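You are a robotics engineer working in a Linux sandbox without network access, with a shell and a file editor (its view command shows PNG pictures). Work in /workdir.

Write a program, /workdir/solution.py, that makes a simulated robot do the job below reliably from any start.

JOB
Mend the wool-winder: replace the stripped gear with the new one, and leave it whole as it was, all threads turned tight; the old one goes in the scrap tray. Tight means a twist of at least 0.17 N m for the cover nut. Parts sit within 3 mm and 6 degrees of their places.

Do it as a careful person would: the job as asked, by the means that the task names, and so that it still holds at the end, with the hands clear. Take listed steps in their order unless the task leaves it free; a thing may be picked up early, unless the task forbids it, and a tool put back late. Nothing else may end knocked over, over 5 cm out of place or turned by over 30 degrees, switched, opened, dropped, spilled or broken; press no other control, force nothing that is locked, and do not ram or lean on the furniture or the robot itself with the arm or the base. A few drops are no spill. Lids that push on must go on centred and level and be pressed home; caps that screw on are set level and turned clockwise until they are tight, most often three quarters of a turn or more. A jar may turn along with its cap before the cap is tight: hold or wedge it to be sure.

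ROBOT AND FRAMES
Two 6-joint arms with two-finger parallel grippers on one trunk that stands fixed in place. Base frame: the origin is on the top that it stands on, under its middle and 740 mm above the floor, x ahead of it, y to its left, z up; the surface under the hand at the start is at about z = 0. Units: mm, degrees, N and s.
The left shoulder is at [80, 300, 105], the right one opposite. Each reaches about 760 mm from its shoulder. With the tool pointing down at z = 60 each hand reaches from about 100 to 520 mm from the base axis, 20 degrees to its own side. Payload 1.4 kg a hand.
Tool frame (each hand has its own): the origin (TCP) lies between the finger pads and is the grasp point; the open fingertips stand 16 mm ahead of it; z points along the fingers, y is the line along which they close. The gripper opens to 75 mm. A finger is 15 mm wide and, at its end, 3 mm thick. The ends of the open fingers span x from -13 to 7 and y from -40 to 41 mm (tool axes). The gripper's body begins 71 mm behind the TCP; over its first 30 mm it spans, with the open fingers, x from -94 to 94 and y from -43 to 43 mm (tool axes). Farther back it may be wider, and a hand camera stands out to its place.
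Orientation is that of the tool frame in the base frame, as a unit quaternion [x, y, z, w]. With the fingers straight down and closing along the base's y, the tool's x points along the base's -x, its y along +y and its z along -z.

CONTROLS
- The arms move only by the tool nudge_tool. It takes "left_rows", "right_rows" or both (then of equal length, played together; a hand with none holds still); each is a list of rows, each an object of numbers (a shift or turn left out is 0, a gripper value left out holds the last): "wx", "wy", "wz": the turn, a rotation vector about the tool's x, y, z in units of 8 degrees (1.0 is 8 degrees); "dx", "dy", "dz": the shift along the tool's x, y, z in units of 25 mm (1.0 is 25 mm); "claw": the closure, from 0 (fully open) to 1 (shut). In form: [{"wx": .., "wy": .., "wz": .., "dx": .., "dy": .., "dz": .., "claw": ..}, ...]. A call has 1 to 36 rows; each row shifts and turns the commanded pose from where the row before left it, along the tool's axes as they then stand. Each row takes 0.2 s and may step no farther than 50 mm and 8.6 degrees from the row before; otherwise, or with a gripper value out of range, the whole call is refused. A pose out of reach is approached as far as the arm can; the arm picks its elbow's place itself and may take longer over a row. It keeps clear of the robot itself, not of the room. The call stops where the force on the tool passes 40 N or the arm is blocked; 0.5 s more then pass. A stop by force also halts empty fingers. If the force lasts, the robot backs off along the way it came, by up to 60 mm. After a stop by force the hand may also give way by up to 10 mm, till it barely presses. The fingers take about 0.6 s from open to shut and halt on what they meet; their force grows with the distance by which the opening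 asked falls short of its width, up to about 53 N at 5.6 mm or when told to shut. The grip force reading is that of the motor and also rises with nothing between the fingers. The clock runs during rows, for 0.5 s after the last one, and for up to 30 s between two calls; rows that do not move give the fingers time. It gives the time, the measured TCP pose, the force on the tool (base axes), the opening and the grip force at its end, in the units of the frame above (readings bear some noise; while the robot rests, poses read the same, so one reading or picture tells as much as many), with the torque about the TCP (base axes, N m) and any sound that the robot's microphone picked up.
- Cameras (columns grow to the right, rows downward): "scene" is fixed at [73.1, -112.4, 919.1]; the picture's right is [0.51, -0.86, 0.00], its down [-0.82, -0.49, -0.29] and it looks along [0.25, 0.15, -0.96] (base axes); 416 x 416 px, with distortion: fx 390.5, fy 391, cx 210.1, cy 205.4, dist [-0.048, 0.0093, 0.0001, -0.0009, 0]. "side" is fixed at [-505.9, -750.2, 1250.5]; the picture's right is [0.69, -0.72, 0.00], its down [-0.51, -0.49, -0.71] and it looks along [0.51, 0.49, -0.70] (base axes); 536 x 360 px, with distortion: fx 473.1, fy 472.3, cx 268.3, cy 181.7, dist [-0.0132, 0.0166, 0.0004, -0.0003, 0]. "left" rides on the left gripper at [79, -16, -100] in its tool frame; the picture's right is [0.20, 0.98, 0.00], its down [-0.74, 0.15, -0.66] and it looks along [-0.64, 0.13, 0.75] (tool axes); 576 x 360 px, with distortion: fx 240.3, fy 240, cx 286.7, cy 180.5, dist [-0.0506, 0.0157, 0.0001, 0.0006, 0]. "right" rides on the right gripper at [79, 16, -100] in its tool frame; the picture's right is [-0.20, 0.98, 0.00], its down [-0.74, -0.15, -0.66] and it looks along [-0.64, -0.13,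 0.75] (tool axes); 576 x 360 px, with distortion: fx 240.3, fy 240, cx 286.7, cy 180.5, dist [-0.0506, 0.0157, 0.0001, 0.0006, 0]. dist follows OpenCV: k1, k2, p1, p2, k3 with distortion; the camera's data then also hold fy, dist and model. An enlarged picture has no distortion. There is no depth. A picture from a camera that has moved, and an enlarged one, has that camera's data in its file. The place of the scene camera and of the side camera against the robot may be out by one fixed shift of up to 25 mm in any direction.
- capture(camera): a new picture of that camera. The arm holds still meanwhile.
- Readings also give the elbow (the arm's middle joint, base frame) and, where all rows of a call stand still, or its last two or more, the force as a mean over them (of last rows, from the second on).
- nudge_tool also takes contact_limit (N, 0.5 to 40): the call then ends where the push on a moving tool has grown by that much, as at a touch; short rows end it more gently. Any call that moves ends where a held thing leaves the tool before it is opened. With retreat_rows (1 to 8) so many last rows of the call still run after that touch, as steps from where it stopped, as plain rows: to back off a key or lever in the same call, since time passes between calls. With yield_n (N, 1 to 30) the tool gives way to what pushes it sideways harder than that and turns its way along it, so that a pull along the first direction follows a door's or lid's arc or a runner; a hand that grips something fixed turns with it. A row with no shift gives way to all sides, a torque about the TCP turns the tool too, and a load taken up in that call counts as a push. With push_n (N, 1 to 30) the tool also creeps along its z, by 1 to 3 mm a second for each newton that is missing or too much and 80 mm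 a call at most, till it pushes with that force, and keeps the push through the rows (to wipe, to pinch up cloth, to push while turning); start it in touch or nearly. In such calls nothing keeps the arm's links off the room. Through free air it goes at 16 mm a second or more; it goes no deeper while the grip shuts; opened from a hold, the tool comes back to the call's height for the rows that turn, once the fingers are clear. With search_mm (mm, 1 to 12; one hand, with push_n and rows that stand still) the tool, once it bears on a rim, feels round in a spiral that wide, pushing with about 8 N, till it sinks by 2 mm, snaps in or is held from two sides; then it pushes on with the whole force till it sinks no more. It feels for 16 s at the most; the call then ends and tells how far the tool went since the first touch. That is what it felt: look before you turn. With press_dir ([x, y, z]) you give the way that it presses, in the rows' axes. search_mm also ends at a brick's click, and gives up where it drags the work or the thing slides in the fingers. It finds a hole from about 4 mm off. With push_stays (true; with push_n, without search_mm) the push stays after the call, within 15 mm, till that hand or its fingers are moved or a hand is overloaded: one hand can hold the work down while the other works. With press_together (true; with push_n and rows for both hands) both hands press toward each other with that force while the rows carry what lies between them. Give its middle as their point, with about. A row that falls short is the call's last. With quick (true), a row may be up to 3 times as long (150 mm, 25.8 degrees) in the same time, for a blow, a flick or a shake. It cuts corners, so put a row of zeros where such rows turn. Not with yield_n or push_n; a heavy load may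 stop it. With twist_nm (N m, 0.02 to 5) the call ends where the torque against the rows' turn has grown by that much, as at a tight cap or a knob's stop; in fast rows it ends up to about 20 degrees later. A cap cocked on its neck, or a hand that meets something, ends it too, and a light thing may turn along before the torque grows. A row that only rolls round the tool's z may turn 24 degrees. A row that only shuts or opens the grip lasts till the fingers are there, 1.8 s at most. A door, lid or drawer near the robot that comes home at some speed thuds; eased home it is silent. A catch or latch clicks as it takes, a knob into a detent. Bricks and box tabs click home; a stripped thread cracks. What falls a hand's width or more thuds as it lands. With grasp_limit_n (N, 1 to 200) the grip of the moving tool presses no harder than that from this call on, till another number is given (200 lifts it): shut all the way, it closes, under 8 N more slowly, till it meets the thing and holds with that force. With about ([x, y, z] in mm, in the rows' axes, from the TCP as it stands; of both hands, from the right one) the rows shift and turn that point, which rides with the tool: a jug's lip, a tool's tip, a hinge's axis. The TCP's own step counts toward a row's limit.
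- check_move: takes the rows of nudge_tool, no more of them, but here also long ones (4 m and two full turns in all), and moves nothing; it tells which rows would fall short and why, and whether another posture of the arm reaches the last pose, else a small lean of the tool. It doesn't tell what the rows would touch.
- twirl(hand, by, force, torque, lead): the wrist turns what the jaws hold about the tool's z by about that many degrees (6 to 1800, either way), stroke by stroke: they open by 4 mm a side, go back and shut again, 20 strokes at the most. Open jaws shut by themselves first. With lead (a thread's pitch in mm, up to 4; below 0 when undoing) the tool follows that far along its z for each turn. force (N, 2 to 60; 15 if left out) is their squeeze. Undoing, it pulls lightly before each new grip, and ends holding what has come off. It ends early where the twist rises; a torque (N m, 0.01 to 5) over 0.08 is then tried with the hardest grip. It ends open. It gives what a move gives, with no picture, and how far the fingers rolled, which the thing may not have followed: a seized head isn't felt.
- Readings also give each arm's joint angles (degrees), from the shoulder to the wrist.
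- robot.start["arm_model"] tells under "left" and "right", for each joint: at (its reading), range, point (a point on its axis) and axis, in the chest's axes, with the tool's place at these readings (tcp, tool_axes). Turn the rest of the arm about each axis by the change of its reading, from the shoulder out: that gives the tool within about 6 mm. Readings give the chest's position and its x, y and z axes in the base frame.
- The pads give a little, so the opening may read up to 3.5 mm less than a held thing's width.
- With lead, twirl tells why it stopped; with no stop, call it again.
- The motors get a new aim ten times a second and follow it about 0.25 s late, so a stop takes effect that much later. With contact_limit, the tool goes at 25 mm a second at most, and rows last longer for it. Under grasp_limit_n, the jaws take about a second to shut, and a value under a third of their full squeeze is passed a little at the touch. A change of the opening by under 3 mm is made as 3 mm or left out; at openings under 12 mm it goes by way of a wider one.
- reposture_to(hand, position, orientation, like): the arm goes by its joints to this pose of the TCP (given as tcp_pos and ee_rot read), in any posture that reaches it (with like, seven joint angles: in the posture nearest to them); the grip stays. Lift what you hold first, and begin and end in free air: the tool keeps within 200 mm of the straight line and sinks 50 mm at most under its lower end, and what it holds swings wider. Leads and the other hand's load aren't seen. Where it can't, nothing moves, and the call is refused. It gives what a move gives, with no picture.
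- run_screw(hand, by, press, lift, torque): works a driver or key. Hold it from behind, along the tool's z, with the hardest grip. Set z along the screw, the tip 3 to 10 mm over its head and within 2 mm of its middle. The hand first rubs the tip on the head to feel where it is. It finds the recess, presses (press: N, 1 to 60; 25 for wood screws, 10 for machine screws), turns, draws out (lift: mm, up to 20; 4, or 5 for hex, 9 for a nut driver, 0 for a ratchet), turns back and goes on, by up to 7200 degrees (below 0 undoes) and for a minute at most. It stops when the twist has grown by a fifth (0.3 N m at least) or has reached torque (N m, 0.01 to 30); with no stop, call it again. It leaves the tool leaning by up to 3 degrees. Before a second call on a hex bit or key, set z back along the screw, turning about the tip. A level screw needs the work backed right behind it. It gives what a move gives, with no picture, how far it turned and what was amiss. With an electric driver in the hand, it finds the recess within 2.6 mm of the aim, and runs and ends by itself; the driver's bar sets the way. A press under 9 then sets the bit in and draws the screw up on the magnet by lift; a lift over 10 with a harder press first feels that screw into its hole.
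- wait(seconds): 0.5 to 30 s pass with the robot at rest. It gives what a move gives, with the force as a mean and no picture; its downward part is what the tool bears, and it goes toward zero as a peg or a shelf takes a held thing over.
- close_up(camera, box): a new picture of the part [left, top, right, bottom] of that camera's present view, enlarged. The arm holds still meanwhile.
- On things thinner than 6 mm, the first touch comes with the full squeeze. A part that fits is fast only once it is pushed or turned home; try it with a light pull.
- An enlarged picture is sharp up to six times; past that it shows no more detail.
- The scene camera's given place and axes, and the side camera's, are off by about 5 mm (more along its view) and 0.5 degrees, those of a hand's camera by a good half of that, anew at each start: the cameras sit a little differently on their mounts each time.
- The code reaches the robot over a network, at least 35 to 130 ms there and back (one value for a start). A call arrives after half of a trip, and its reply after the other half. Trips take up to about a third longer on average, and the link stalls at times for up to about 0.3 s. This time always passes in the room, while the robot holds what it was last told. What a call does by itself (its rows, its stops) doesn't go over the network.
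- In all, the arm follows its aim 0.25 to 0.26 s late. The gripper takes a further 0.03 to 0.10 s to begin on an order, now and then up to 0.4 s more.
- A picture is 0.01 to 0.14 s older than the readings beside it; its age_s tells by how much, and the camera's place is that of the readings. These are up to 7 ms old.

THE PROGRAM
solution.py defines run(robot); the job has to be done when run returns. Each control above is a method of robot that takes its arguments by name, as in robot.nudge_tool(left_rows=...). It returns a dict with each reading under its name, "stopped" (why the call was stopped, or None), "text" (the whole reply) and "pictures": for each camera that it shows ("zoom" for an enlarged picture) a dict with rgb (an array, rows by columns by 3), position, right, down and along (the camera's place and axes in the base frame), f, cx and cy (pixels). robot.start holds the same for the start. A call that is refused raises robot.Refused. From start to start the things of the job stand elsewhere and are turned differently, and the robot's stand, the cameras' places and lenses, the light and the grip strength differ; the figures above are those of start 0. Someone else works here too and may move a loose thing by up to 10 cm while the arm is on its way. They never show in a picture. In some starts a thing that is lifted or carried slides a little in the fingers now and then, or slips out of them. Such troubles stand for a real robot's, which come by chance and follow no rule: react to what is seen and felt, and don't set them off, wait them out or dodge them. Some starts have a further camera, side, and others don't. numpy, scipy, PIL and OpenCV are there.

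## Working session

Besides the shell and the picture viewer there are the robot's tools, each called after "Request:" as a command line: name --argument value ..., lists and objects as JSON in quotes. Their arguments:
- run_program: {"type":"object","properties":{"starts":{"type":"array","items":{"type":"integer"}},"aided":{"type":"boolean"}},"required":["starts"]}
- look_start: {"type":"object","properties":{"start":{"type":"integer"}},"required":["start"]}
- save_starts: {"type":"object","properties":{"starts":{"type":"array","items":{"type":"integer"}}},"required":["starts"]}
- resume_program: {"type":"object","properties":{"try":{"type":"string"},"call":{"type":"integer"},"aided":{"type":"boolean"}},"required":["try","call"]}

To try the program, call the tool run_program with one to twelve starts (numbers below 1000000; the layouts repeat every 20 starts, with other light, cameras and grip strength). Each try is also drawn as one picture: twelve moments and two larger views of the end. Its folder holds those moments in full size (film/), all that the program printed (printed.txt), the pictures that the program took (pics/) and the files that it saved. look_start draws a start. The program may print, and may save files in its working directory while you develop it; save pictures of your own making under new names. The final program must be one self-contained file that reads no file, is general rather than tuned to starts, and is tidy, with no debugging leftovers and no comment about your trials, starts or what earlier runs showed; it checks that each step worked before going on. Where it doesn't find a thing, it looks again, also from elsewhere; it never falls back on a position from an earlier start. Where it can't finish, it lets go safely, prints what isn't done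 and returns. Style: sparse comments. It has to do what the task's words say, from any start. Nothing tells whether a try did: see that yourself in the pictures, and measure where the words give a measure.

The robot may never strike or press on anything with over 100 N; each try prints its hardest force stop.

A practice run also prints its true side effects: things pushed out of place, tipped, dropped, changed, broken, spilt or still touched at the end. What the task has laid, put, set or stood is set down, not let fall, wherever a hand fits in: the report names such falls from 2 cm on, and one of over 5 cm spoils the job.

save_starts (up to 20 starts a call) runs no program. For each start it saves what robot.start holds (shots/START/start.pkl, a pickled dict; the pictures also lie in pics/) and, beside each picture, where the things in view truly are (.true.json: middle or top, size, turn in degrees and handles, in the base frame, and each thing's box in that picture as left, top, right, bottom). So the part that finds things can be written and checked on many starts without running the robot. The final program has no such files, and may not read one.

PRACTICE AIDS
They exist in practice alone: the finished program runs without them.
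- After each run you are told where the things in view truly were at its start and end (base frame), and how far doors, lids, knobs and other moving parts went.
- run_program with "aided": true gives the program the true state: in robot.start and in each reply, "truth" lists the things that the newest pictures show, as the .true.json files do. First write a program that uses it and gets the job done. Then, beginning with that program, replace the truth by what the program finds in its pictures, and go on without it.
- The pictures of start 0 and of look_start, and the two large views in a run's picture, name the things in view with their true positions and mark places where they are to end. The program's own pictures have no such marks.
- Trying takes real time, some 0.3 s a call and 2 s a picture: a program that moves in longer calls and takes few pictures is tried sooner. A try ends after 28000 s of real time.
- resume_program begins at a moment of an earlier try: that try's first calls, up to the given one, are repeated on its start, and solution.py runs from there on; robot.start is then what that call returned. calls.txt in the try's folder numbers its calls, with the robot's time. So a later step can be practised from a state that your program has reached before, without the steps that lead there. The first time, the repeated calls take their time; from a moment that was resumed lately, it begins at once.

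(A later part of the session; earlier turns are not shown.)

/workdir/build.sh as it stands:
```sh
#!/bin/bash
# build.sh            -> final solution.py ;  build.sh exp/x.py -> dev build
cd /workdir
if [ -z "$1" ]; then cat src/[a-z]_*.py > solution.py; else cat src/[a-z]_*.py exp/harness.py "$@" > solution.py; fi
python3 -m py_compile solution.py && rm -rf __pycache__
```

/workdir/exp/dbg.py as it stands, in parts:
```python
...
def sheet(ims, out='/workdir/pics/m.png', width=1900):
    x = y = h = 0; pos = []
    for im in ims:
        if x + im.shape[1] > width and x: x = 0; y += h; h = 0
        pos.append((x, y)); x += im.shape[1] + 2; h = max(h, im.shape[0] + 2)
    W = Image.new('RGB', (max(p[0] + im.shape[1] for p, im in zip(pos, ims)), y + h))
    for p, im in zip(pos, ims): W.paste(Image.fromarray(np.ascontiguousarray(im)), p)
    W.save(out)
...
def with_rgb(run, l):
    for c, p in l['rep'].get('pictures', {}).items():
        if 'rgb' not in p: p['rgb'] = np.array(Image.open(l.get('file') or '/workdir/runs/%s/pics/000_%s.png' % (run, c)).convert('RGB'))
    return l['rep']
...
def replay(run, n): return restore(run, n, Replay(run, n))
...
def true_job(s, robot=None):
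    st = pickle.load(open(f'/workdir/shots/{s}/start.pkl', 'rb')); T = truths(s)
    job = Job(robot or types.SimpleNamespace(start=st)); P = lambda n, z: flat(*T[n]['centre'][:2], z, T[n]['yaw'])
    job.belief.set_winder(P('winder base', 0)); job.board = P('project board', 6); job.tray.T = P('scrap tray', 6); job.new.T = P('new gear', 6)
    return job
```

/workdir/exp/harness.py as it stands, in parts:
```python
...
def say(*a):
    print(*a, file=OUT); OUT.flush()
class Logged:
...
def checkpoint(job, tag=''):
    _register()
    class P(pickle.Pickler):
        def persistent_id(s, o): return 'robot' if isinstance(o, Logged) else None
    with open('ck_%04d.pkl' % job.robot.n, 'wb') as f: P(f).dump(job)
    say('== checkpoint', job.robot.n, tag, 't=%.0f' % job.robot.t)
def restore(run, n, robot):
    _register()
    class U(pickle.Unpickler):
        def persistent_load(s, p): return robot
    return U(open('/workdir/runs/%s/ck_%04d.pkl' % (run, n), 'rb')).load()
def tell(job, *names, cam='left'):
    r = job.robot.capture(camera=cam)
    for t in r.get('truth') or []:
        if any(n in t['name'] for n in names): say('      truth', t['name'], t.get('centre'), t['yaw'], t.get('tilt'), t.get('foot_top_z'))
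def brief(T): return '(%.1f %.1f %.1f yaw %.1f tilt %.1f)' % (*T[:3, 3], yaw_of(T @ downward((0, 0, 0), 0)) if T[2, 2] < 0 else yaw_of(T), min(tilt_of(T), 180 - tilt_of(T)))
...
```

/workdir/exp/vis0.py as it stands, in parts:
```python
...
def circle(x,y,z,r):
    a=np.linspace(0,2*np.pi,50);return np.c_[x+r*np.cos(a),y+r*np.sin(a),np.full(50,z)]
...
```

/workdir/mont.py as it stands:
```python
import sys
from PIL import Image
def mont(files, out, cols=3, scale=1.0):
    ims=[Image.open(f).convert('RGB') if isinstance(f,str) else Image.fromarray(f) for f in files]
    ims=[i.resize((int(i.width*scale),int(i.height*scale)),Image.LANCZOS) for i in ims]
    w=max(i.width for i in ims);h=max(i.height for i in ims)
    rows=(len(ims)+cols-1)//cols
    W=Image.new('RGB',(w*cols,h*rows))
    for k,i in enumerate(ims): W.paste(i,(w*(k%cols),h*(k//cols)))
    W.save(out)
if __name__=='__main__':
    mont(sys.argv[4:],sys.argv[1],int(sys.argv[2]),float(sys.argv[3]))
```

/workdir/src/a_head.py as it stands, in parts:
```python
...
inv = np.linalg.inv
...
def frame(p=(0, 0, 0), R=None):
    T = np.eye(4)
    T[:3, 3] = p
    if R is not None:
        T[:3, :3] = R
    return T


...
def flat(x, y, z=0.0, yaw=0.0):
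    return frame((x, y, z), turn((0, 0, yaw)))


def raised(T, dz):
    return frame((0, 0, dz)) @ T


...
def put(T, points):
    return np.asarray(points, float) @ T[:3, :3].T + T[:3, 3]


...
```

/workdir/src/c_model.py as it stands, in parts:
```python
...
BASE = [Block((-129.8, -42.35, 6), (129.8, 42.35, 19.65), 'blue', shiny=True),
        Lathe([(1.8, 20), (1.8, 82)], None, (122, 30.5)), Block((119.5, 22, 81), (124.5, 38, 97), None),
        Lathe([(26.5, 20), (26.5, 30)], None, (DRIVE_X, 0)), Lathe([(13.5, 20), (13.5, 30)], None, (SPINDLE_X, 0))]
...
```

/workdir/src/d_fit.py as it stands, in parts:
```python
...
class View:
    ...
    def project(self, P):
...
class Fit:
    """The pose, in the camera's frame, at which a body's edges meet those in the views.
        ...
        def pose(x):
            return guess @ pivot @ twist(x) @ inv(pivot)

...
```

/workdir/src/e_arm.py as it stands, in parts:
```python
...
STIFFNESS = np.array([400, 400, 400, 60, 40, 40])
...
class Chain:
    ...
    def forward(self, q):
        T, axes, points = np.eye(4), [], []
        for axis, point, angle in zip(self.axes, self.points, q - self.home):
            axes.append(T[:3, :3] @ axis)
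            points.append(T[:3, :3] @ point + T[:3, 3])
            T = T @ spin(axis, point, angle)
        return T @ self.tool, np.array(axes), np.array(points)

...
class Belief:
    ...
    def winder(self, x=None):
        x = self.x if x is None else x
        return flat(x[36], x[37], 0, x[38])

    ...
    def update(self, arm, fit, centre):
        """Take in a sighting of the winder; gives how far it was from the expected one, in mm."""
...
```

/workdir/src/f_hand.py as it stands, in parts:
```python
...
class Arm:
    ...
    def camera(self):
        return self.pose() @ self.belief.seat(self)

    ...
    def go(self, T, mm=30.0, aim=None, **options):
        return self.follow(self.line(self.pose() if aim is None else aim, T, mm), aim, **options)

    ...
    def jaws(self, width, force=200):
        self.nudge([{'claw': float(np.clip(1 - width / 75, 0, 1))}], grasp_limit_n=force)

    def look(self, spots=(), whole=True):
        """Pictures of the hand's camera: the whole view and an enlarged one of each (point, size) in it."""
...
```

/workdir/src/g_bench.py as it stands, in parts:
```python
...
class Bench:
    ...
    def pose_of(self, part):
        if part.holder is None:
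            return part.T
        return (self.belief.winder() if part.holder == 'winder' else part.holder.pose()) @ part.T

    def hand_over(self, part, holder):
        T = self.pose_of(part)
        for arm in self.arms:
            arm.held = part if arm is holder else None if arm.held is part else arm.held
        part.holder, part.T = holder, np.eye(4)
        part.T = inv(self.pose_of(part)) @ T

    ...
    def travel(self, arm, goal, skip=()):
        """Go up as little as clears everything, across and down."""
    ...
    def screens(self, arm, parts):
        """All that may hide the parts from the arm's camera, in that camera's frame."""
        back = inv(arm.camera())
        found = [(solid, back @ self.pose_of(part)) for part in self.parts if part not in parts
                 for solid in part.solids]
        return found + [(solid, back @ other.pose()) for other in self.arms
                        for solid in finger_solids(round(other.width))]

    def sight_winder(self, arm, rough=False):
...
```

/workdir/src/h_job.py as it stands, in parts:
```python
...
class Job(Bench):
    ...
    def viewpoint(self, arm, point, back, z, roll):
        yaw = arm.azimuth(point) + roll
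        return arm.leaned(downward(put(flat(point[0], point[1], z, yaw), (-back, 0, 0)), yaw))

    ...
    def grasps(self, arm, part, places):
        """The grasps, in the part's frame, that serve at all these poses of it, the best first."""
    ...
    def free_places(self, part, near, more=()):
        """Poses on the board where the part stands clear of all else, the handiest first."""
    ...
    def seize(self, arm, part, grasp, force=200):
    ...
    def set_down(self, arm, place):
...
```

```bash
cd /workdir && cat > /tmp/b.py <<'E'
exec(open('/workdir/exp/dbg.py').read())
R = []
for s in (0, 12, 19):
    job = true_job(s)
    with open(f'runs/009_start{s}/stiff.pkl', 'rb') as f:
        while True:
            try: name, qc, q, F, M = pickle.load(f)
            except EOFError: break
            arm = getattr(job, name)
            T, axes, pts = arm.chain.forward(q)
            tau = np.cross(axes, T[:3, 3] - pts) @ F / 1000 + axes @ M
            R.append((qc - q, -tau)); print(s, name, F, 'dq', qc - q, 'tau', -tau)
D, TAU = np.array([r[0] for r in R]), np.array([r[1] for r in R])
for j in range(6):
    k = (TAU[:, j] @ TAU[:, j]) / (np.radians(D[:, j]) @ TAU[:, j]); print(j, 'k', k, 'res deg', np.std(D[:, j] - np.degrees(TAU[:, j] / k)), 'corr', np.corrcoef(D[:, j], TAU[:, j])[0, 1])
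E
python3 /tmp/b.py | tail -50
```

```text
0 left [-1.9 -0.2 -7.9] dq [ 0.04 -0.32 -0.22  0.02 -0.4  -0.01] tau [-0.38 -2.46 -2.25 -0.23 -0.11  0.05]
0 left [ 0.3 -0.2 -6. ] dq [ 0.03 -0.3  -0.55  0.33 -0.58 -0.01] tau [-0.01 -1.85 -1.28  0.22 -0.17 -0.  ]
0 left [ -1.   -0.2 -10.5] dq [ 0.13 -0.57 -0.48  0.34 -0.77  0.09] tau [-0.21 -3.27 -2.65  0.01 -0.23  0.02]
0 right [1.3 1.4 5. ] dq [-0.08  0.5   0.07  0.5   0.71 -0.05] tau [ 0.07  2.42  1.92  0.64  0.12 -0.06]
0 right [ 0.   0.4 11.3] dq [-0.07  0.94  0.11  1.36  1.76 -0.21] tau [-0.16  5.41  3.48  0.63  0.6  -0.03]
0 right [-0.6 -2.4 16. ] dq [ 0.04  1.39  0.25  1.92  3.01 -0.27] tau [ 0.58  7.64  4.44  0.43  0.63 -0.02]
0 left [-0.5  0.4 -0.3] dq [ 0.1  -0.13  0.1  -0.13  0.18  0.15] tau [ 0.06 -0.08 -0.24 -0.12 -0.03 -0.02]
0 left [ 1.   0.  -1.1] dq [-0.1  -0.17 -0.12  0.1   0.24  0.05] tau [ 0.09 -0.24  0.04  0.25 -0.02  0.05]
0 left [ 1.1 -0.2 -3.5] dq [ 0.   -0.31 -0.15  0.12  0.4   0.05] tau [ 0.01 -0.86 -0.45  0.34  0.02  0.08]
0 left [ 0.2  0.  -6.9] dq [ 0.1  -0.45 -0.17  0.14  0.57  0.05] tau [-0.   -1.78 -1.48  0.2   0.13  0.03]
0 left [ -1.1   0.8 -11.1] dq [ 0.2  -0.7  -0.19  0.16  0.73  0.05] tau [ 0.1  -2.89 -2.83 -0.03  0.19 -0.02]
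12 right [-1.8 -3.1  6.3] dq [ 0.08  0.43  0.24  0.68 -0.4   0.12] tau [ 0.1   2.5   0.96 -0.24 -0.31 -0.02]
12 right [-2.6 -2.5 14. ] dq [-0.12  0.83  0.51  1.55 -1.34  0.28] tau [-0.38  5.86  3.52  0.49 -0.39  0.1 ]
12 right [-4.2 -3.7 19.3] dq [-0.22  1.33  0.58  2.52 -2.08  0.35] tau [-0.65  8.02  4.66  0.55 -0.53  0.09]
12 left [-1.6  1.1 -1.2] dq [-0.03 -0.3   0.31 -0.2  -0.14 -0.07] tau [ 0.08 -0.31 -0.71 -0.39 -0.06  0.05]
12 left [-2.7  0.5 -5.7] dq [ 0.07 -0.36  0.19 -0.05 -0.14  0.03] tau [-0.23 -1.6  -1.86 -0.4   0.07  0.03]
12 left [-1.2  0.  -7.6] dq [-0.04 -0.52  0.07 -0.   -0.14  0.03] tau [-0.15 -2.21 -1.94 -0.01 -0.02 -0.01]
12 left [ 2.  -0.7 -5.8] dq [ 0.16 -0.38 -0.35  0.45 -0.25  0.03] tau [ 0.06 -1.7  -0.75  0.7  -0.1  -0.01]
12 left [ 0.4  0.7 -7.9] dq [ 0.06 -0.54 -0.38  0.5  -0.35  0.03] tau [ 0.23 -2.32 -1.73  0.26 -0.25  0.05]
12 right [-1.2 -2.1  7.1] dq [ 0.02  0.27  0.52  0.42  0.83 -0.11] tau [ 0.08  3.23  1.71  0.02  0.49 -0.11]
12 right [-1.  -1.9 10. ] dq [ 0.13  0.5   1.09  0.81  2.11 -0.38] tau [ 0.11  4.59  2.72  0.29  0.68 -0.19]
12 right [-0.5 -5.7 16.8] dq [ 0.34  0.84  1.07  1.7   3.59 -0.75] tau [ 1.39  7.72  4.33  0.31  0.83 -0.24]
12 left [ 0.5 -0.6 -0.5] dq [-0.32 -0.15  0.    0.02 -0.11 -0.19] tau [-0.15 -0.11  0.09  0.17  0.1   0.04]
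12 left [-0.9  0.6 -3.2] dq [-0.23 -0.29 -0.03 -0.12  0.12 -0.19] tau [ 0.09 -0.9  -1.09 -0.24  0.1  -0.02]
12 left [ 0.3  0.  -4.2] dq [-0.13 -0.14 -0.46  0.24  0.36 -0.19] tau [ 0.06 -1.05 -0.87  0.14  0.17 -0.03]
12 left [ -1.7   2.3 -11.8] dq [-0.03 -0.69 -0.09 -0.2   0.79 -0.09] tau [ 0.52 -3.15 -3.43 -0.39  0.18 -0.06]
12 left [ 0.2  0.  -9.1] dq [-0.13 -0.53 -0.42  0.16  1.03 -0.19] tau [ 0.01 -2.39 -2.09  0.12  0.34  0.01]
12 left [  0.    1.9 -11.6] dq [-0.13 -0.68 -0.55  0.22  1.26 -0.19] tau [ 0.53 -3.04 -2.89 -0.01  0.13 -0.01]
12 left [  1.    1.8 -14.4] dq [-0.34 -0.72 -0.78  0.38  1.29 -0.29] tau [ 0.59 -3.76 -3.29  0.21  0.22  0.  ]
19 right [-1.  -3.4 10.5] dq [-0.    0.46 -0.13  1.46  0.52 -0.59] tau [ 0.63  2.94  2.53  0.51  0.2  -0.12]
19 right [-2.4 -3.9 13.6] dq [ 0.2   0.72  0.05  2.49  1.56 -0.75] tau [ 0.46  3.73  3.02  0.49  0.43 -0.15]
19 right [-2.8 -6.1 19. ] dq [ 0.2   0.77  0.22  3.53  2.1  -1.02] tau [ 0.89  5.27  4.29  0.77  0.48 -0.15]
19 left [ 1.7 -1.9 -0.1] dq [ 0.07  0.15 -0.5   0.37 -0.    0.15] tau [ 0.01 -0.09  0.49  0.54  0.05 -0.11]
19 left [-2.6  1.  -6.1] dq [-0.03 -0.06 -0.43  0.25 -0.32  0.14] tau [-0.46 -2.32 -2.02 -0.51 -0.    0.03]
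19 left [-0.5 -0.2 -4.8] dq [-0.14 -0.28 -0.56  0.34 -0.54  0.04] tau [-0.22 -1.86 -1.23 -0.02 -0.07  0.02]
19 left [-1.   0.2 -9.6] dq [-0.14 -0.19 -0.99  0.63 -0.76  0.14] tau [-0.21 -3.57 -2.4   0.01 -0.27  0.01]
19 right [ 1.1 -1.4  8.2] dq [ 0.27  0.18  0.13  0.71  1.38 -0.15] tau [ 0.68  2.73  2.55  0.55  0.28 -0.16]
19 right [-1.9 -4.9 12.4] dq [ 0.07  0.17  0.89  0.76  1.89 -0.42] tau [ 0.81  4.03  2.55 -0.14  0.56 -0.07]
19 right [-1.6 -6.1 18.2] dq [ 0.28  0.46  1.15  1.41  3.2  -0.78] tau [ 1.26  5.91  4.15  0.09  0.77 -0.2 ]
19 left [-0.4  0.7  0. ] dq [ 0.19 -0.24  0.1  -0.24  0.18  0.08] tau [ 0.11 -0.04 -0.23 -0.19 -0.09 -0.03]
19 left [ 1.8 -0.4 -1. ] dq [ 0.09 -0.23 -0.13 -0.03  0.27 -0.02] tau [ 0.29 -0.27  0.22  0.4  -0.15  0.08]
19 left [-1.8  1.8 -7.2] dq [ 0.19 -0.61  0.04 -0.23  0.56 -0.02] tau [ 0.1  -2.46 -2.31 -0.41  0.2  -0.09]
19 left [-1.2  2.  -8.9] dq [ 0.18 -0.4  -0.38  0.28  0.76 -0.02] tau [ 0.26 -3.09 -2.7  -0.39  0.11 -0.04]
19 left [ -1.1   2.  -10.9] dq [ 0.28 -0.79 -0.21  0.09  1.05 -0.02] tau [ 0.28 -3.75 -3.12 -0.32  0.15 -0.03]
0 k 334.90106539327553 res deg 0.13221176251505137 corr 0.4881300190102518
1 k 375.5324035023902 res deg 0.17729334641564437 corr 0.9513704686754417
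2 k 461.4366095043624 res deg 0.3301575203842659 corr 0.6858842618381381
3 k 23.916860918505403 res deg 0.7920053699104647 corr 0.7201185297648078
4 k 15.803010370754071 res deg 0.40509595120154396 corr 0.9346917199113345
5 k 15.707899679377935 res deg 0.26078902256447 corr 0.748629663127846
```

```bash
cd /workdir && sed -i 's/^STIFFNESS = .*/STIFFNESS = np.array([375, 375, 375, 22, 15, 15])/' src/e_arm.py && cat >> exp/harness.py <<'E'
def resumed(robot, run, n):
    job = restore(run, n, Logged(robot, n))
    start = pickle.load(open('/workdir/shots/%d/start.pkl' % (int(run.split('start')[1].split('_')[0]) % 20), 'rb'))
    fresh = Job(types.SimpleNamespace(start=start))
    for k, v in vars(fresh).items():
        if not hasattr(job, k): setattr(job, k, v)
    for a, b in zip(job.arms, fresh.arms):
        for k, v in vars(b).items():
            if not hasattr(a, k): setattr(a, k, v)
    for a, b in zip(job.parts, fresh.parts):
        vars(a).update({k: v for k, v in vars(b).items() if k not in ('holder', 'T')})
    return job
E
cat > exp/e7.py <<'E'

def run(robot):
    job = resumed(robot, '009_start0', 507); arm = job.left; part = job.cover
    W = job.belief.winder
    P = job.pose_of(part); place = job.free_places(part, W()[:2, 3])[0]
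    if (inv(P) @ place)[0, 0] < 0: place = place @ flat(0, 0, 0, 180)
    say('cover', brief(P), 'place', brief(place))
    grasp = job.grasps(arm, part, [P, place])[0] ; grasp = frame((1, 0, 0)) @ grasp
    T = job.seize(arm, part, grasp, 40); checkpoint(job, 'cover gripped')
    job.hand_over(part, arm); T = arm.pose()
    spots = lambda z: [(put(W(), (x, 0, z)), 45) for x in (-106, -52, 23, 76)]
    arm.look(spots(45))
    for dz in (5, 12, 24):
        arm.go(raised(T, dz), 2, contact_limit=8); say('lift', dz, (arm.pose() - T)[:3, 3], arm.force, arm.torque, arm.width); tell(job, 'cover', 'base', 'gear')
    checkpoint(job, 'cover lifted'); arm.look(spots(60))
    job.set_down(arm, place); tell(job, 'cover'); say('believed', brief(part.T))
    checkpoint(job, 'cover parked'); arm.look([(put(part.T, (x, 0, 5)), 60) for x in (-91, -37, 0, 38, 91)])
    arm.jaws(75)
    for x, back, z, roll in ((-7, 25, 110, 0), (-7, 25, 110, 70), (-7, 25, 110, -70), (-7, 0, 100, 105), (-7, -10, 90, 0), (-106, 25, 100, 0), (76, 25, 125, 0)):
        try:
            job.travel(arm, job.viewpoint(arm, put(W(), (x, 0, 0)), back, z, roll))
        except Setback as e:
            say('no', e); continue
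        checkpoint(job, 'view')
        fit, gap = job.sight_winder(arm); say('sight', '%.2f' % fit.match, fit.count, gap, brief(W()))
        arm.look([(put(W(), (x, 0, 28)), 60)] + ([(put(W(), (-52, 0, 35)), 70), (put(W(), (23, 0, 35)), 60)] if x == -7 else []), False)
    tell(job, '')
    checkpoint(job, 'end')
E
./build.sh exp/e7.py
```

```text
(no output)
```

Request:
resume_program --try "009_start0" --call 507 --aided true

```text
start 0: the program ran to its end; ended at 754 s after 88 calls; force stops 0; side effects: none; picture: runs/010_start0/film.png
truly, at the start (base frame, mm): winder base middle [337.0, 159.0, 52.0], turned -67.0 degrees; gear cover middle [331.0, 173.0, 48.0], turned -67.0 degrees; drive gear middle [317.0, 207.0, 38.0], turned -67.0 degrees; new gear middle [222.0, -159.0, 15.0], turned -103.0 degrees; cover nut middle [296.0, 257.0, 53.0], turned -67.0 degrees; cover nut middle [367.0, 89.0, 53.0], turned -67.0 degrees; hand wheel middle [317.0, 207.0, 65.0], turned -67.0 degrees; winding cone middle [346.0, 138.0, 84.0], turned -56.0 degrees; stripped gear middle [334.0, 166.0, 29.0], turned -60.0 degrees; scrap top [373.0, -235.0, 10.0], turned -91.0 degrees; scrap tray middle [373.0, -235.0, 17.0], turned -91.0 degrees; project board middle [317.0, 61.0, 3.0], turned -91.0 degrees; winder leaflet middle [579.0, 29.0, 133.0], turned -91.0 degrees
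truly, at the end (base frame, mm): winder base middle [337.0, 161.0, 52.0], turned -67.0 degrees; gear cover middle [250.0, 49.0, 16.0], turned -76.0 degrees; drive gear middle [317.0, 209.0, 38.0], turned -67.0 degrees; new gear middle [222.0, -159.0, 15.0], turned -103.0 degrees; spindle gear middle [346.0, 140.0, 38.0], turned -56.0 degrees; cover nut middle [413.0, 257.0, 15.0], turned 54.0 degrees; cover nut middle [421.0, 197.0, 15.0], turned -60.0 degrees; hand wheel middle [379.0, 344.0, 25.0], turned -67.0 degrees; winding cone middle [235.0, 361.0, 44.0], turned -56.0 degrees; stripped gear middle [334.0, 167.0, 29.0], turned -59.0 degrees; scrap top [373.0, -235.0, 10.0], turned -91.0 degrees; project board middle [317.0, 61.0, 3.0], turned -91.0 degrees; winder leaflet middle [579.0, 29.0, 133.0], turned -91.0 degrees; scrap tray middle [373.0, -235.0, 17.0], turned -91.0 degrees
```

```bash
cd /workdir && cut -c1-190 runs/010_start0/dev.txt; ls runs/010_start0 runs/010_start0/pics | grep -v json | tr '\n' ' '
```

```text
cover (329.2 181.3 39.4 yaw -65.9 tilt 0.0) place (249.8 53.5 6.0 yaw -75.7 tilt 0.0)
sight 0.87 1340 [-0.67 -0.5  -0.04  0.09 -0.08  0.02] (335.1 167.7 0.0 yaw -65.9 tilt 0.0)
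at grasp [ 0.26  0.17 -0.54 -0.19 -0.1   0.07] [-0.5  0.3  1.5]
gripped [ 0.15  0.23 -0.32 -0.18 -0.11 -0.4 ] [-0.04 -0.21  0.27] 9.5
== checkpoint 516 cover gripped t=710
lift 5 [0.49 0.17 3.23] [-0.5  0.1 -2.2] [-0.02  0.02 -0.01] 9.5
      truth winder base [337.0, 161.0, 52.0] -67.0 0 [6.0, 97.0]
      truth gear cover [332.0, 174.0, 51.0] -67.0 0 [41.0, 61.0]
      truth drive gear [317.0, 209.0, 38.0] -67.0 0 [20.0, 56.0]
      truth new gear [222.0, -159.0, 15.0] -103.0 0 [6.0, 24.0]
      truth spindle gear [346.0, 140.0, 38.0] -56.0 0 [20.0, 56.0]
      truth cover nut [413.0, 257.0, 15.0] 54.0 0 [6.0, 24.0]
      truth cover nut [421.0, 197.0, 15.0] -60.0 0 [6.0, 24.0]
      truth stripped gear [334.0, 167.0, 29.0] -59.0 0 [20.0, 38.0]
lift 12 [ 0.43 -0.13 12.61] [ 0.9 -0.4 -1.3] [-0.02  0.01 -0.02] 9.5
      truth winder base [337.0, 161.0, 52.0] -67.0 0 [6.0, 97.0]
      truth gear cover [332.0, 174.0, 60.0] -67.0 0 [51.0, 70.0]
      truth drive gear [317.0, 209.0, 38.0] -67.0 0 [20.0, 56.0]
      truth new gear [222.0, -159.0, 15.0] -103.0 0 [6.0, 24.0]
      truth spindle gear [346.0, 140.0, 38.0] -56.0 0 [20.0, 56.0]
      truth cover nut [413.0, 257.0, 15.0] 54.0 0 [6.0, 24.0]
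      truth cover nut [421.0, 197.0, 15.0] -60.0 0 [6.0, 24.0]
      truth stripped gear [334.0, 167.0, 29.0] -59.0 0 [20.0, 38.0]
lift 24 [ 0.47 -0.53 24.4 ] [ 0.   0.8 -1.5] [-0.03  0.02  0.01] 9.5
      truth winder base [337.0, 161.0, 52.0] -67.0 0 [6.0, 97.0]
      truth gear cover [333.0, 174.0, 72.0] -67.0 0 [63.0, 82.0]
      truth drive gear [317.0, 209.0, 38.0] -67.0 0 [20.0, 56.0]
      truth new gear [222.0, -159.0, 15.0] -103.0 0 [6.0, 24.0]
      truth spindle gear [346.0, 140.0, 38.0] -56.0 0 [20.0, 56.0]
      truth cover nut [413.0, 257.0, 15.0] 54.0 0 [6.0, 24.0]
      truth cover nut [421.0, 197.0, 15.0] -60.0 0 [6.0, 24.0]
      truth stripped gear [334.0, 167.0, 29.0] -59.0 0 [20.0, 38.0]
== checkpoint 527 cover lifted t=716
      [534] stopped in row 8 (left hand): the force on the tool changed by as much as was asked; the commanded pose now li heard=None
set down [ 0.77  0.68 -1.46  0.09  0.14 -0.03] [ 0.1 -0.2  0.7] 9.5
      truth gear cover [250.0, 49.0, 16.0] -76.0 0 [6.0, 25.0]
      truth cover nut [413.0, 257.0, 15.0] 54.0 0 [6.0, 24.0]
      truth cover nut [421.0, 197.0, 15.0] -60.0 0 [6.0, 24.0]
believed (248.9 53.9 6.0 yaw -75.7 tilt 0.0)
== checkpoint 537 cover parked t=724
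== checkpoint 545 view t=728
sight 0.87 570 [-0.22 -0.12 -0.43  0.28 -0.11  0.12] (335.1 167.7 0.0 yaw -65.9 tilt 0.0)
== checkpoint 553 view t=731
sight 0.85 569 [-0.34  0.61  0.09  0.15  0.27  0.41] (335.2 167.7 0.0 yaw -66.0 tilt 0.0)
== checkpoint 561 view t=737
sight 0.90 562 [-1.    0.22  0.47  0.05 -0.07  0.03] (335.3 167.5 0.0 yaw -65.9 tilt 0.0)
== checkpoint 569 view t=743
sight 0.85 410 [ 2.25  0.09 -0.14 -0.13  0.72  0.23] (335.5 167.4 0.0 yaw -66.0 tilt 0.0)
== checkpoint 576 view t=748
sight 0.89 561 [ 0.65 -1.08 -0.21  0.51  0.22  0.11] (335.3 167.5 0.0 yaw -66.0 tilt 0.0)
== checkpoint 584 view t=751
sight 0.84 449 [-2.16  0.93 -1.68  0.06 -0.43 -0.1 ] (334.8 167.8 0.0 yaw -65.9 tilt 0.0)
== checkpoint 590 view t=754
sight 0.87 415 [ 0.79  0.17 -0.72  0.25  0.52  0.37] (334.9 167.8 0.0 yaw -65.9 tilt 0.0)
      truth winder base [337.0, 161.0, 52.0] -67.0 0 [6.0, 97.0]
      truth gear cover [250.0, 49.0, 16.0] -76.0 0 [6.0, 25.0]
      truth drive gear [317.0, 209.0, 38.0] -67.0 0 [20.0, 56.0]
      truth new gear [222.0, -159.0, 15.0] -103.0 0 [6.0, 24.0]
      truth spindle gear [346.0, 140.0, 38.0] -56.0 0 [20.0, 56.0]
      truth cover nut [413.0, 257.0, 15.0] 54.0 0 [6.0, 24.0]
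      truth cover nut [421.0, 197.0, 15.0] -60.0 0 [6.0, 24.0]
      truth hand wheel [379.0, 344.0, 25.0] -67.0 0 [6.0, 44.0]
      truth winding cone [235.0, 361.0, 44.0] -56.0 0 [6.0, 82.0]
      truth stripped gear [334.0, 167.0, 29.0] -59.0 0 [20.0, 38.0]
      truth scrap None -91.0 None None
      truth project board [317.0, 61.0, 3.0] -91.0 0 [0.0, 6.0]
      truth winder leaflet [579.0, 29.0, 133.0] -91.0 0 [0.0, 265.0]
      truth scrap tray [373.0, -235.0, 17.0] -91.0 0 [6.0, 28.0]
== checkpoint 595 end t=754
runs/010_start0: calls.txt ck_0516.pkl ck_0527.pkl ck_0537.pkl ck_0545.pkl ck_0553.pkl ck_0561.pkl ck_0569.pkl ck_0576.pkl ck_0584.pkl ck_0590.pkl ck_0595.pkl dev.txt film film.png log.pkl pics printed.txt solution.py  runs/010_start0/pics: 558_left.png 561_left.png 562_zoom.png 563_zoom.png 564_zoom.png 568_left.png 569_zoom.png 570_zoom.png 571_zoom.png 572_zoom.png 574_left.png 576_left.png 578_left.png 579_left.png 580_zoom.png 581_zoom.png 582_zoom.png 583_zoom.png 588_left.png 589_left.png 590_zoom.png 591_zoom.png 592_zoom.png 593_zoom.png 594_zoom.png 597_left.png 598_zoom.png 599_zoom.png 600_zoom.png 601_zoom.png 602_zoom.png 603_zoom.png 605_left.png 606_zoom.png 607_zoom.png 608_zoom.png 609_zoom.png 610_zoom.png 611_zoom.png 614_left.png 615_zoom.png 616_zoom.png 617_zoom.png 618_zoom.png 619_zoom.png 620_zoom.png 622_left.png 623_zoom.png 624_zoom.png 625_zoom.png 626_zoom.png 627_zoom.png 629_left.png 630_zoom.png 631_zoom.png 632_zoom.png 633_zoom.png 634_zoom.png 635_zoom.png 637_left.png 638_zoom.png 639_zoom.png 640_zoom.png 641_zoom.png 643_left.png 644_zoom.png 645_zoom.png 646_zoom.png 647_left.png 
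```

View /workdir/runs/010_start0/film.png

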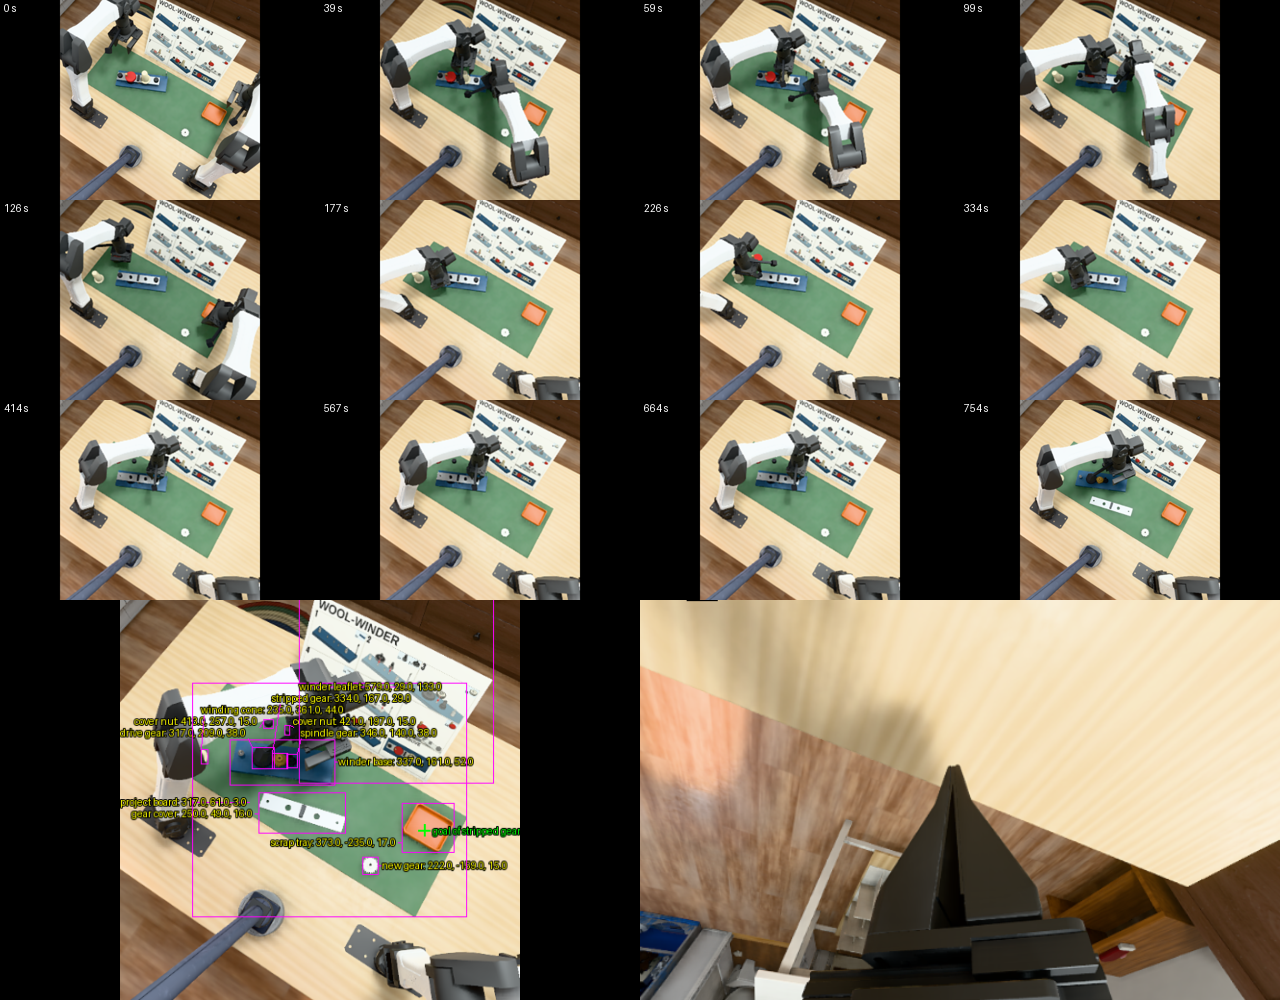

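```bash
cd /workdir/runs/010_start0/pics && python3 /workdir/mont.py /workdir/pics/m.png 3 1.1 597_left.png 601_zoom.png 602_zoom.png 603_zoom.png 609_zoom.png 618_zoom.png 625_zoom.png 633_zoom.png 641_zoom.png 646_zoom.png 579_left.png 589_left.png
```

```text
(no output)
```

View /workdir/pics/m.png

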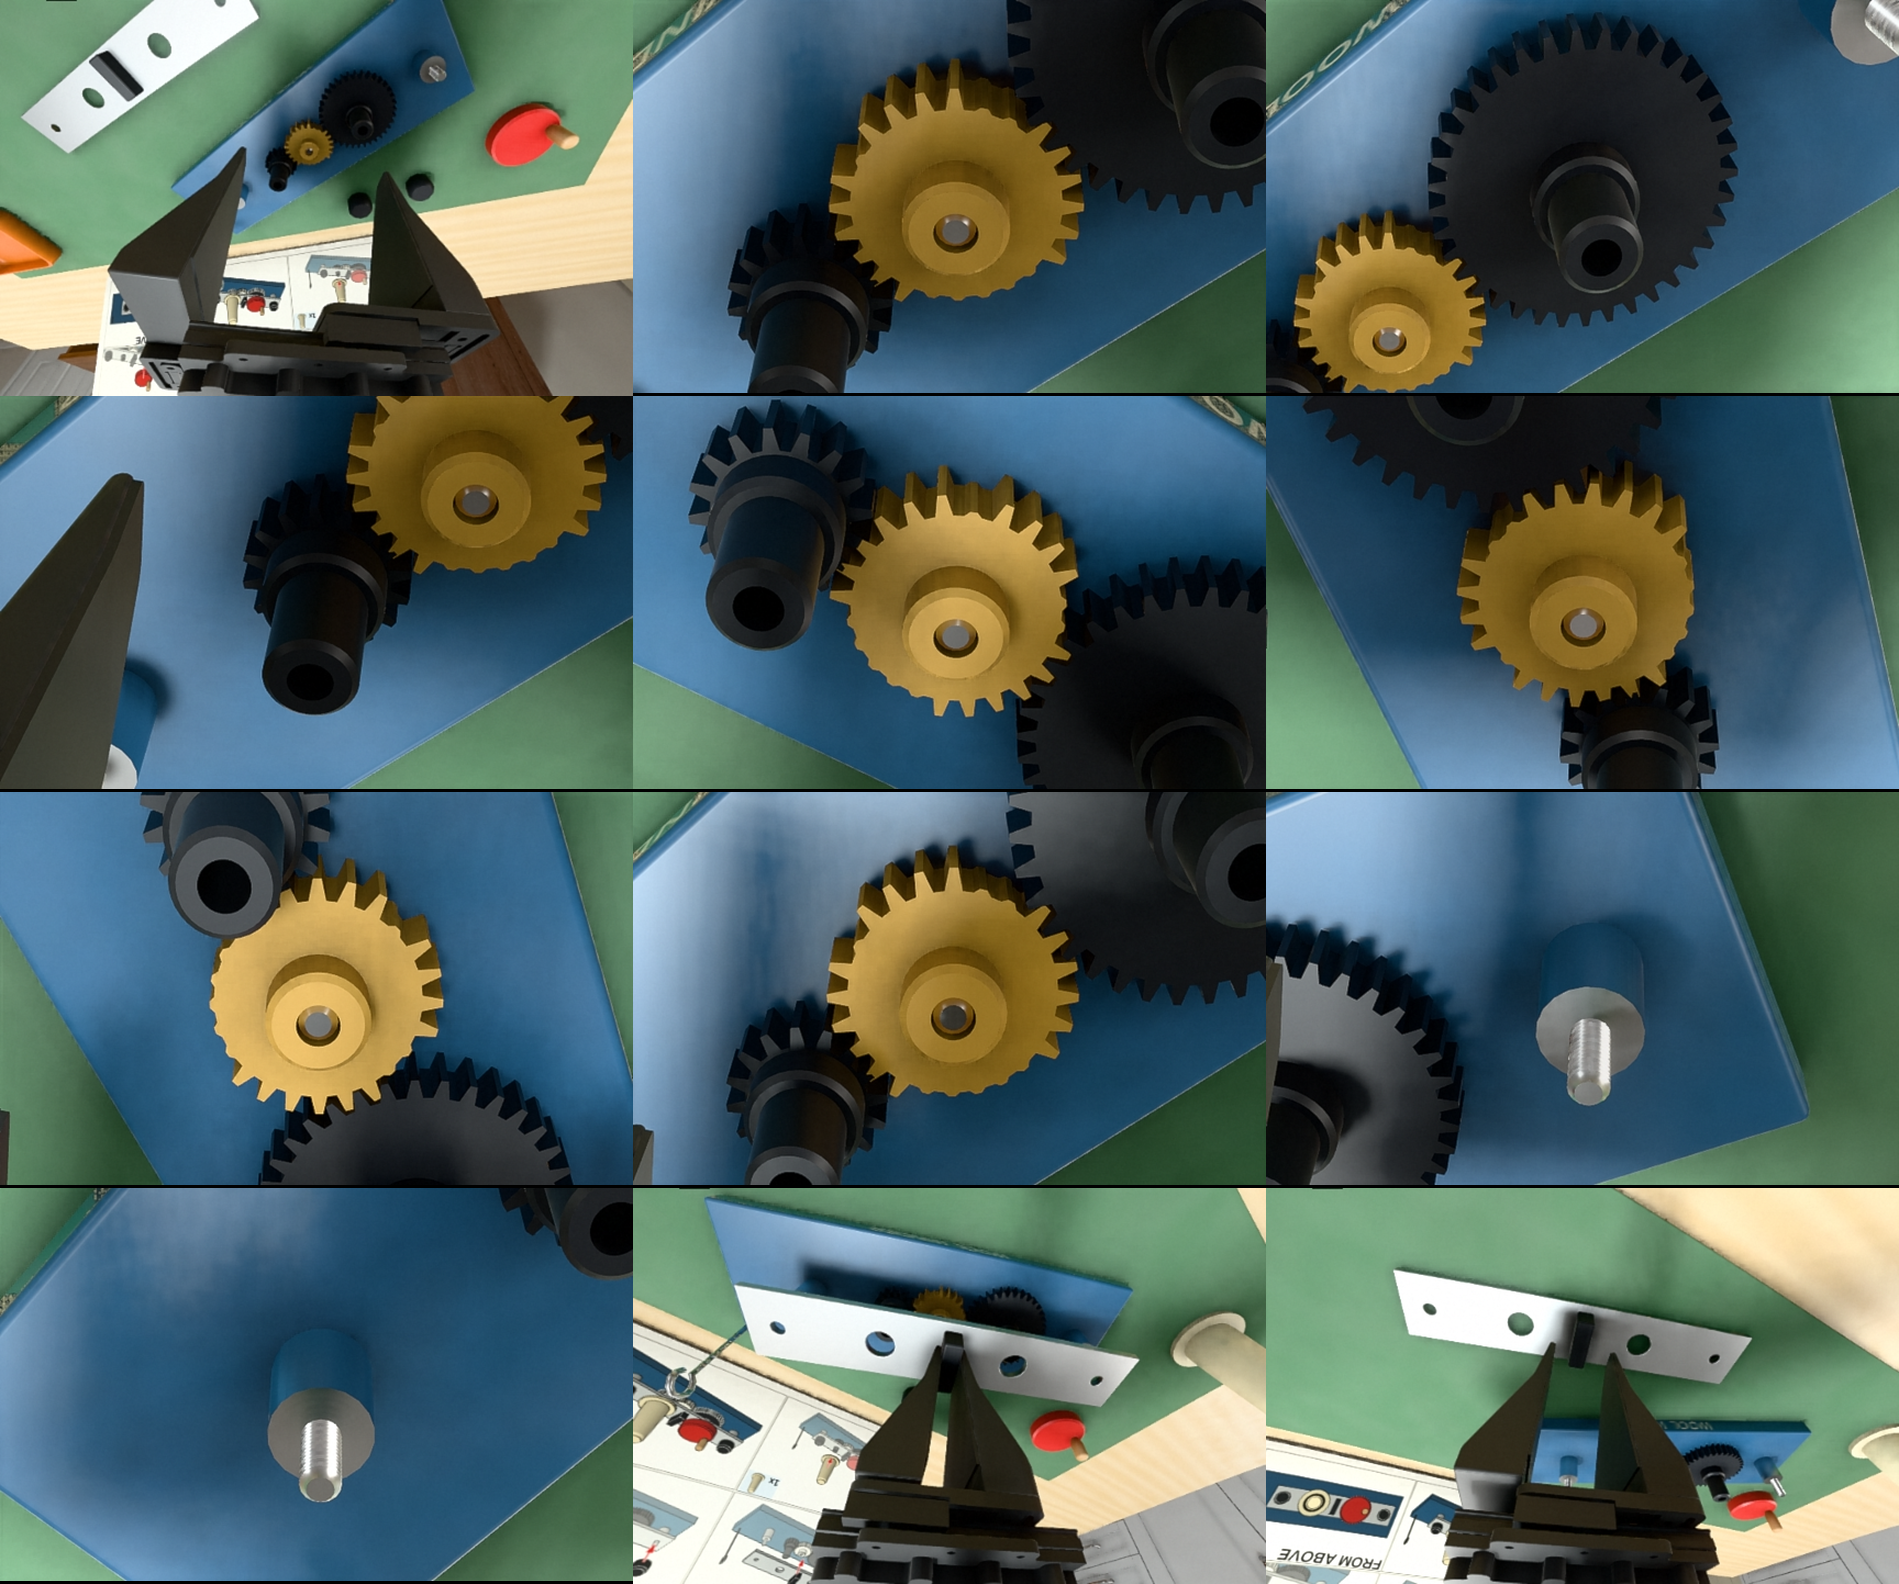

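```bash
cd /workdir && cat >> exp/dbg.py <<'E'
def rectify(view, T, z, centre, half, scale=10, gain=1.0, circles=()):
    """top view of the plane z of the body whose pose in the camera is T"""
    n = int(2 * half * scale); g = (np.arange(n) + .5) / scale - half
    X, Y = np.meshgrid(centre[0] + g, centre[1] - g)
    uv = view.project(put(T, np.stack([X, Y, 0 * X + z], -1))).astype(np.float32)
    im = cv2.remap(view.rgb, uv[..., 0], uv[..., 1], cv2.INTER_CUBIC)
    im = (255 * (im / 255.) ** (1 / gain)).astype(np.uint8)
    for r in circles: cv2.circle(im, (n * 8 - 8, n * 8 - 8), int(r * scale * 16), (255, 0, 255), 1, cv2.LINE_AA, 4)
    return im
def sightings(run, ns, extra=None):
    """for checkpoints followed by sight_winder: (fit, views at that pose)"""
    out = []
    for n in ns:
        job = replay(run, n); arm = job.left; L = job.robot.L; views = []; k = n + 1
        while k in L and L[k]['name'] in ('capture', 'close_up'):
            views.append(View(list(with_rgb(run, L[k])['pictures'].values())[0])); k += 1
        arm.read = views[0].T @ inv(arm.mount)
        out.append((job, views))
    return out
E
cat > /tmp/a.py <<'E'
exec(open('/workdir/exp/dbg.py').read())
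S = sightings('010_start0', (545, 553, 561, 569, 576, 584, 590))
ims = []; fits = []
for job, views in S:
    arm = job.left; W = job.belief.winder()
    solids = [(s, np.eye(4)) for s in BASE]
    fit = Fit(views, solids, inv(arm.camera()) @ W, [3, 3, 3, 1, 1, 1], job.screens(arm, [job.base]), (0, 0, 30), (5, 2, 1))
    print(fit.match, fit.count, inv(fit.T)[:3, 3], np.sqrt(np.diag(inv(fit.info)))); fits.append(fit.T)
pickle.dump(fits, open('/tmp/fits.pkl', 'wb'))
for (job, views), T in list(zip(S, fits))[:4]:
    ims.append(rectify(views[4], T, 30, (-7, 0), 23, 10, 1.6, (15, 17.5)))
for (job, views), T in list(zip(S, fits))[:4]:
    ims.append(rectify(views[4], T, 38, (-7, 0), 11.5, 20, 1.2, (3, 7)))
for (job, views), T in list(zip(S, fits))[:4]:
    ims.append(rectify(views[5], T, 30, (-52, 0), 29, 8, 2.2, (24, 26.5)))
sheet(ims)
E
python3 /tmp/a.py
```

```text
pictures 69 calls 68
pictures 69 calls 68
pictures 69 calls 68
pictures 69 calls 68
pictures 69 calls 68
pictures 69 calls 68
pictures 69 calls 68
0.8865463492948691 833 [-75.14 -80.83 215.04] [0.15 0.08 0.15 0.12 0.13 0.07]
0.8717986764891574 852 [ 45.   -92.03 213.29] [0.19 0.08 0.09 0.09 0.12 0.08]
0.9091032413396559 974 [-106.73   36.19  212.67] [0.28 0.04 0.12 0.17 0.08 0.03]
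0.8890459501385463 811 [ 65.37 -32.33 204.47] [0.25 0.1  0.22 0.37 0.1  0.03]
0.9043478774046109 801 [-50.17 -56.79 193.16] [0.26 0.09 0.1  0.13 0.14 0.08]
0.8472468484403383 544 [-146.05  -97.63  202.88] [0.1  0.12 0.22 0.16 0.1  0.07]
0.825303239199715 630 [ -5.27 -72.85 228.32] [0.48 0.17 0.4  0.33 0.26 0.14]
```

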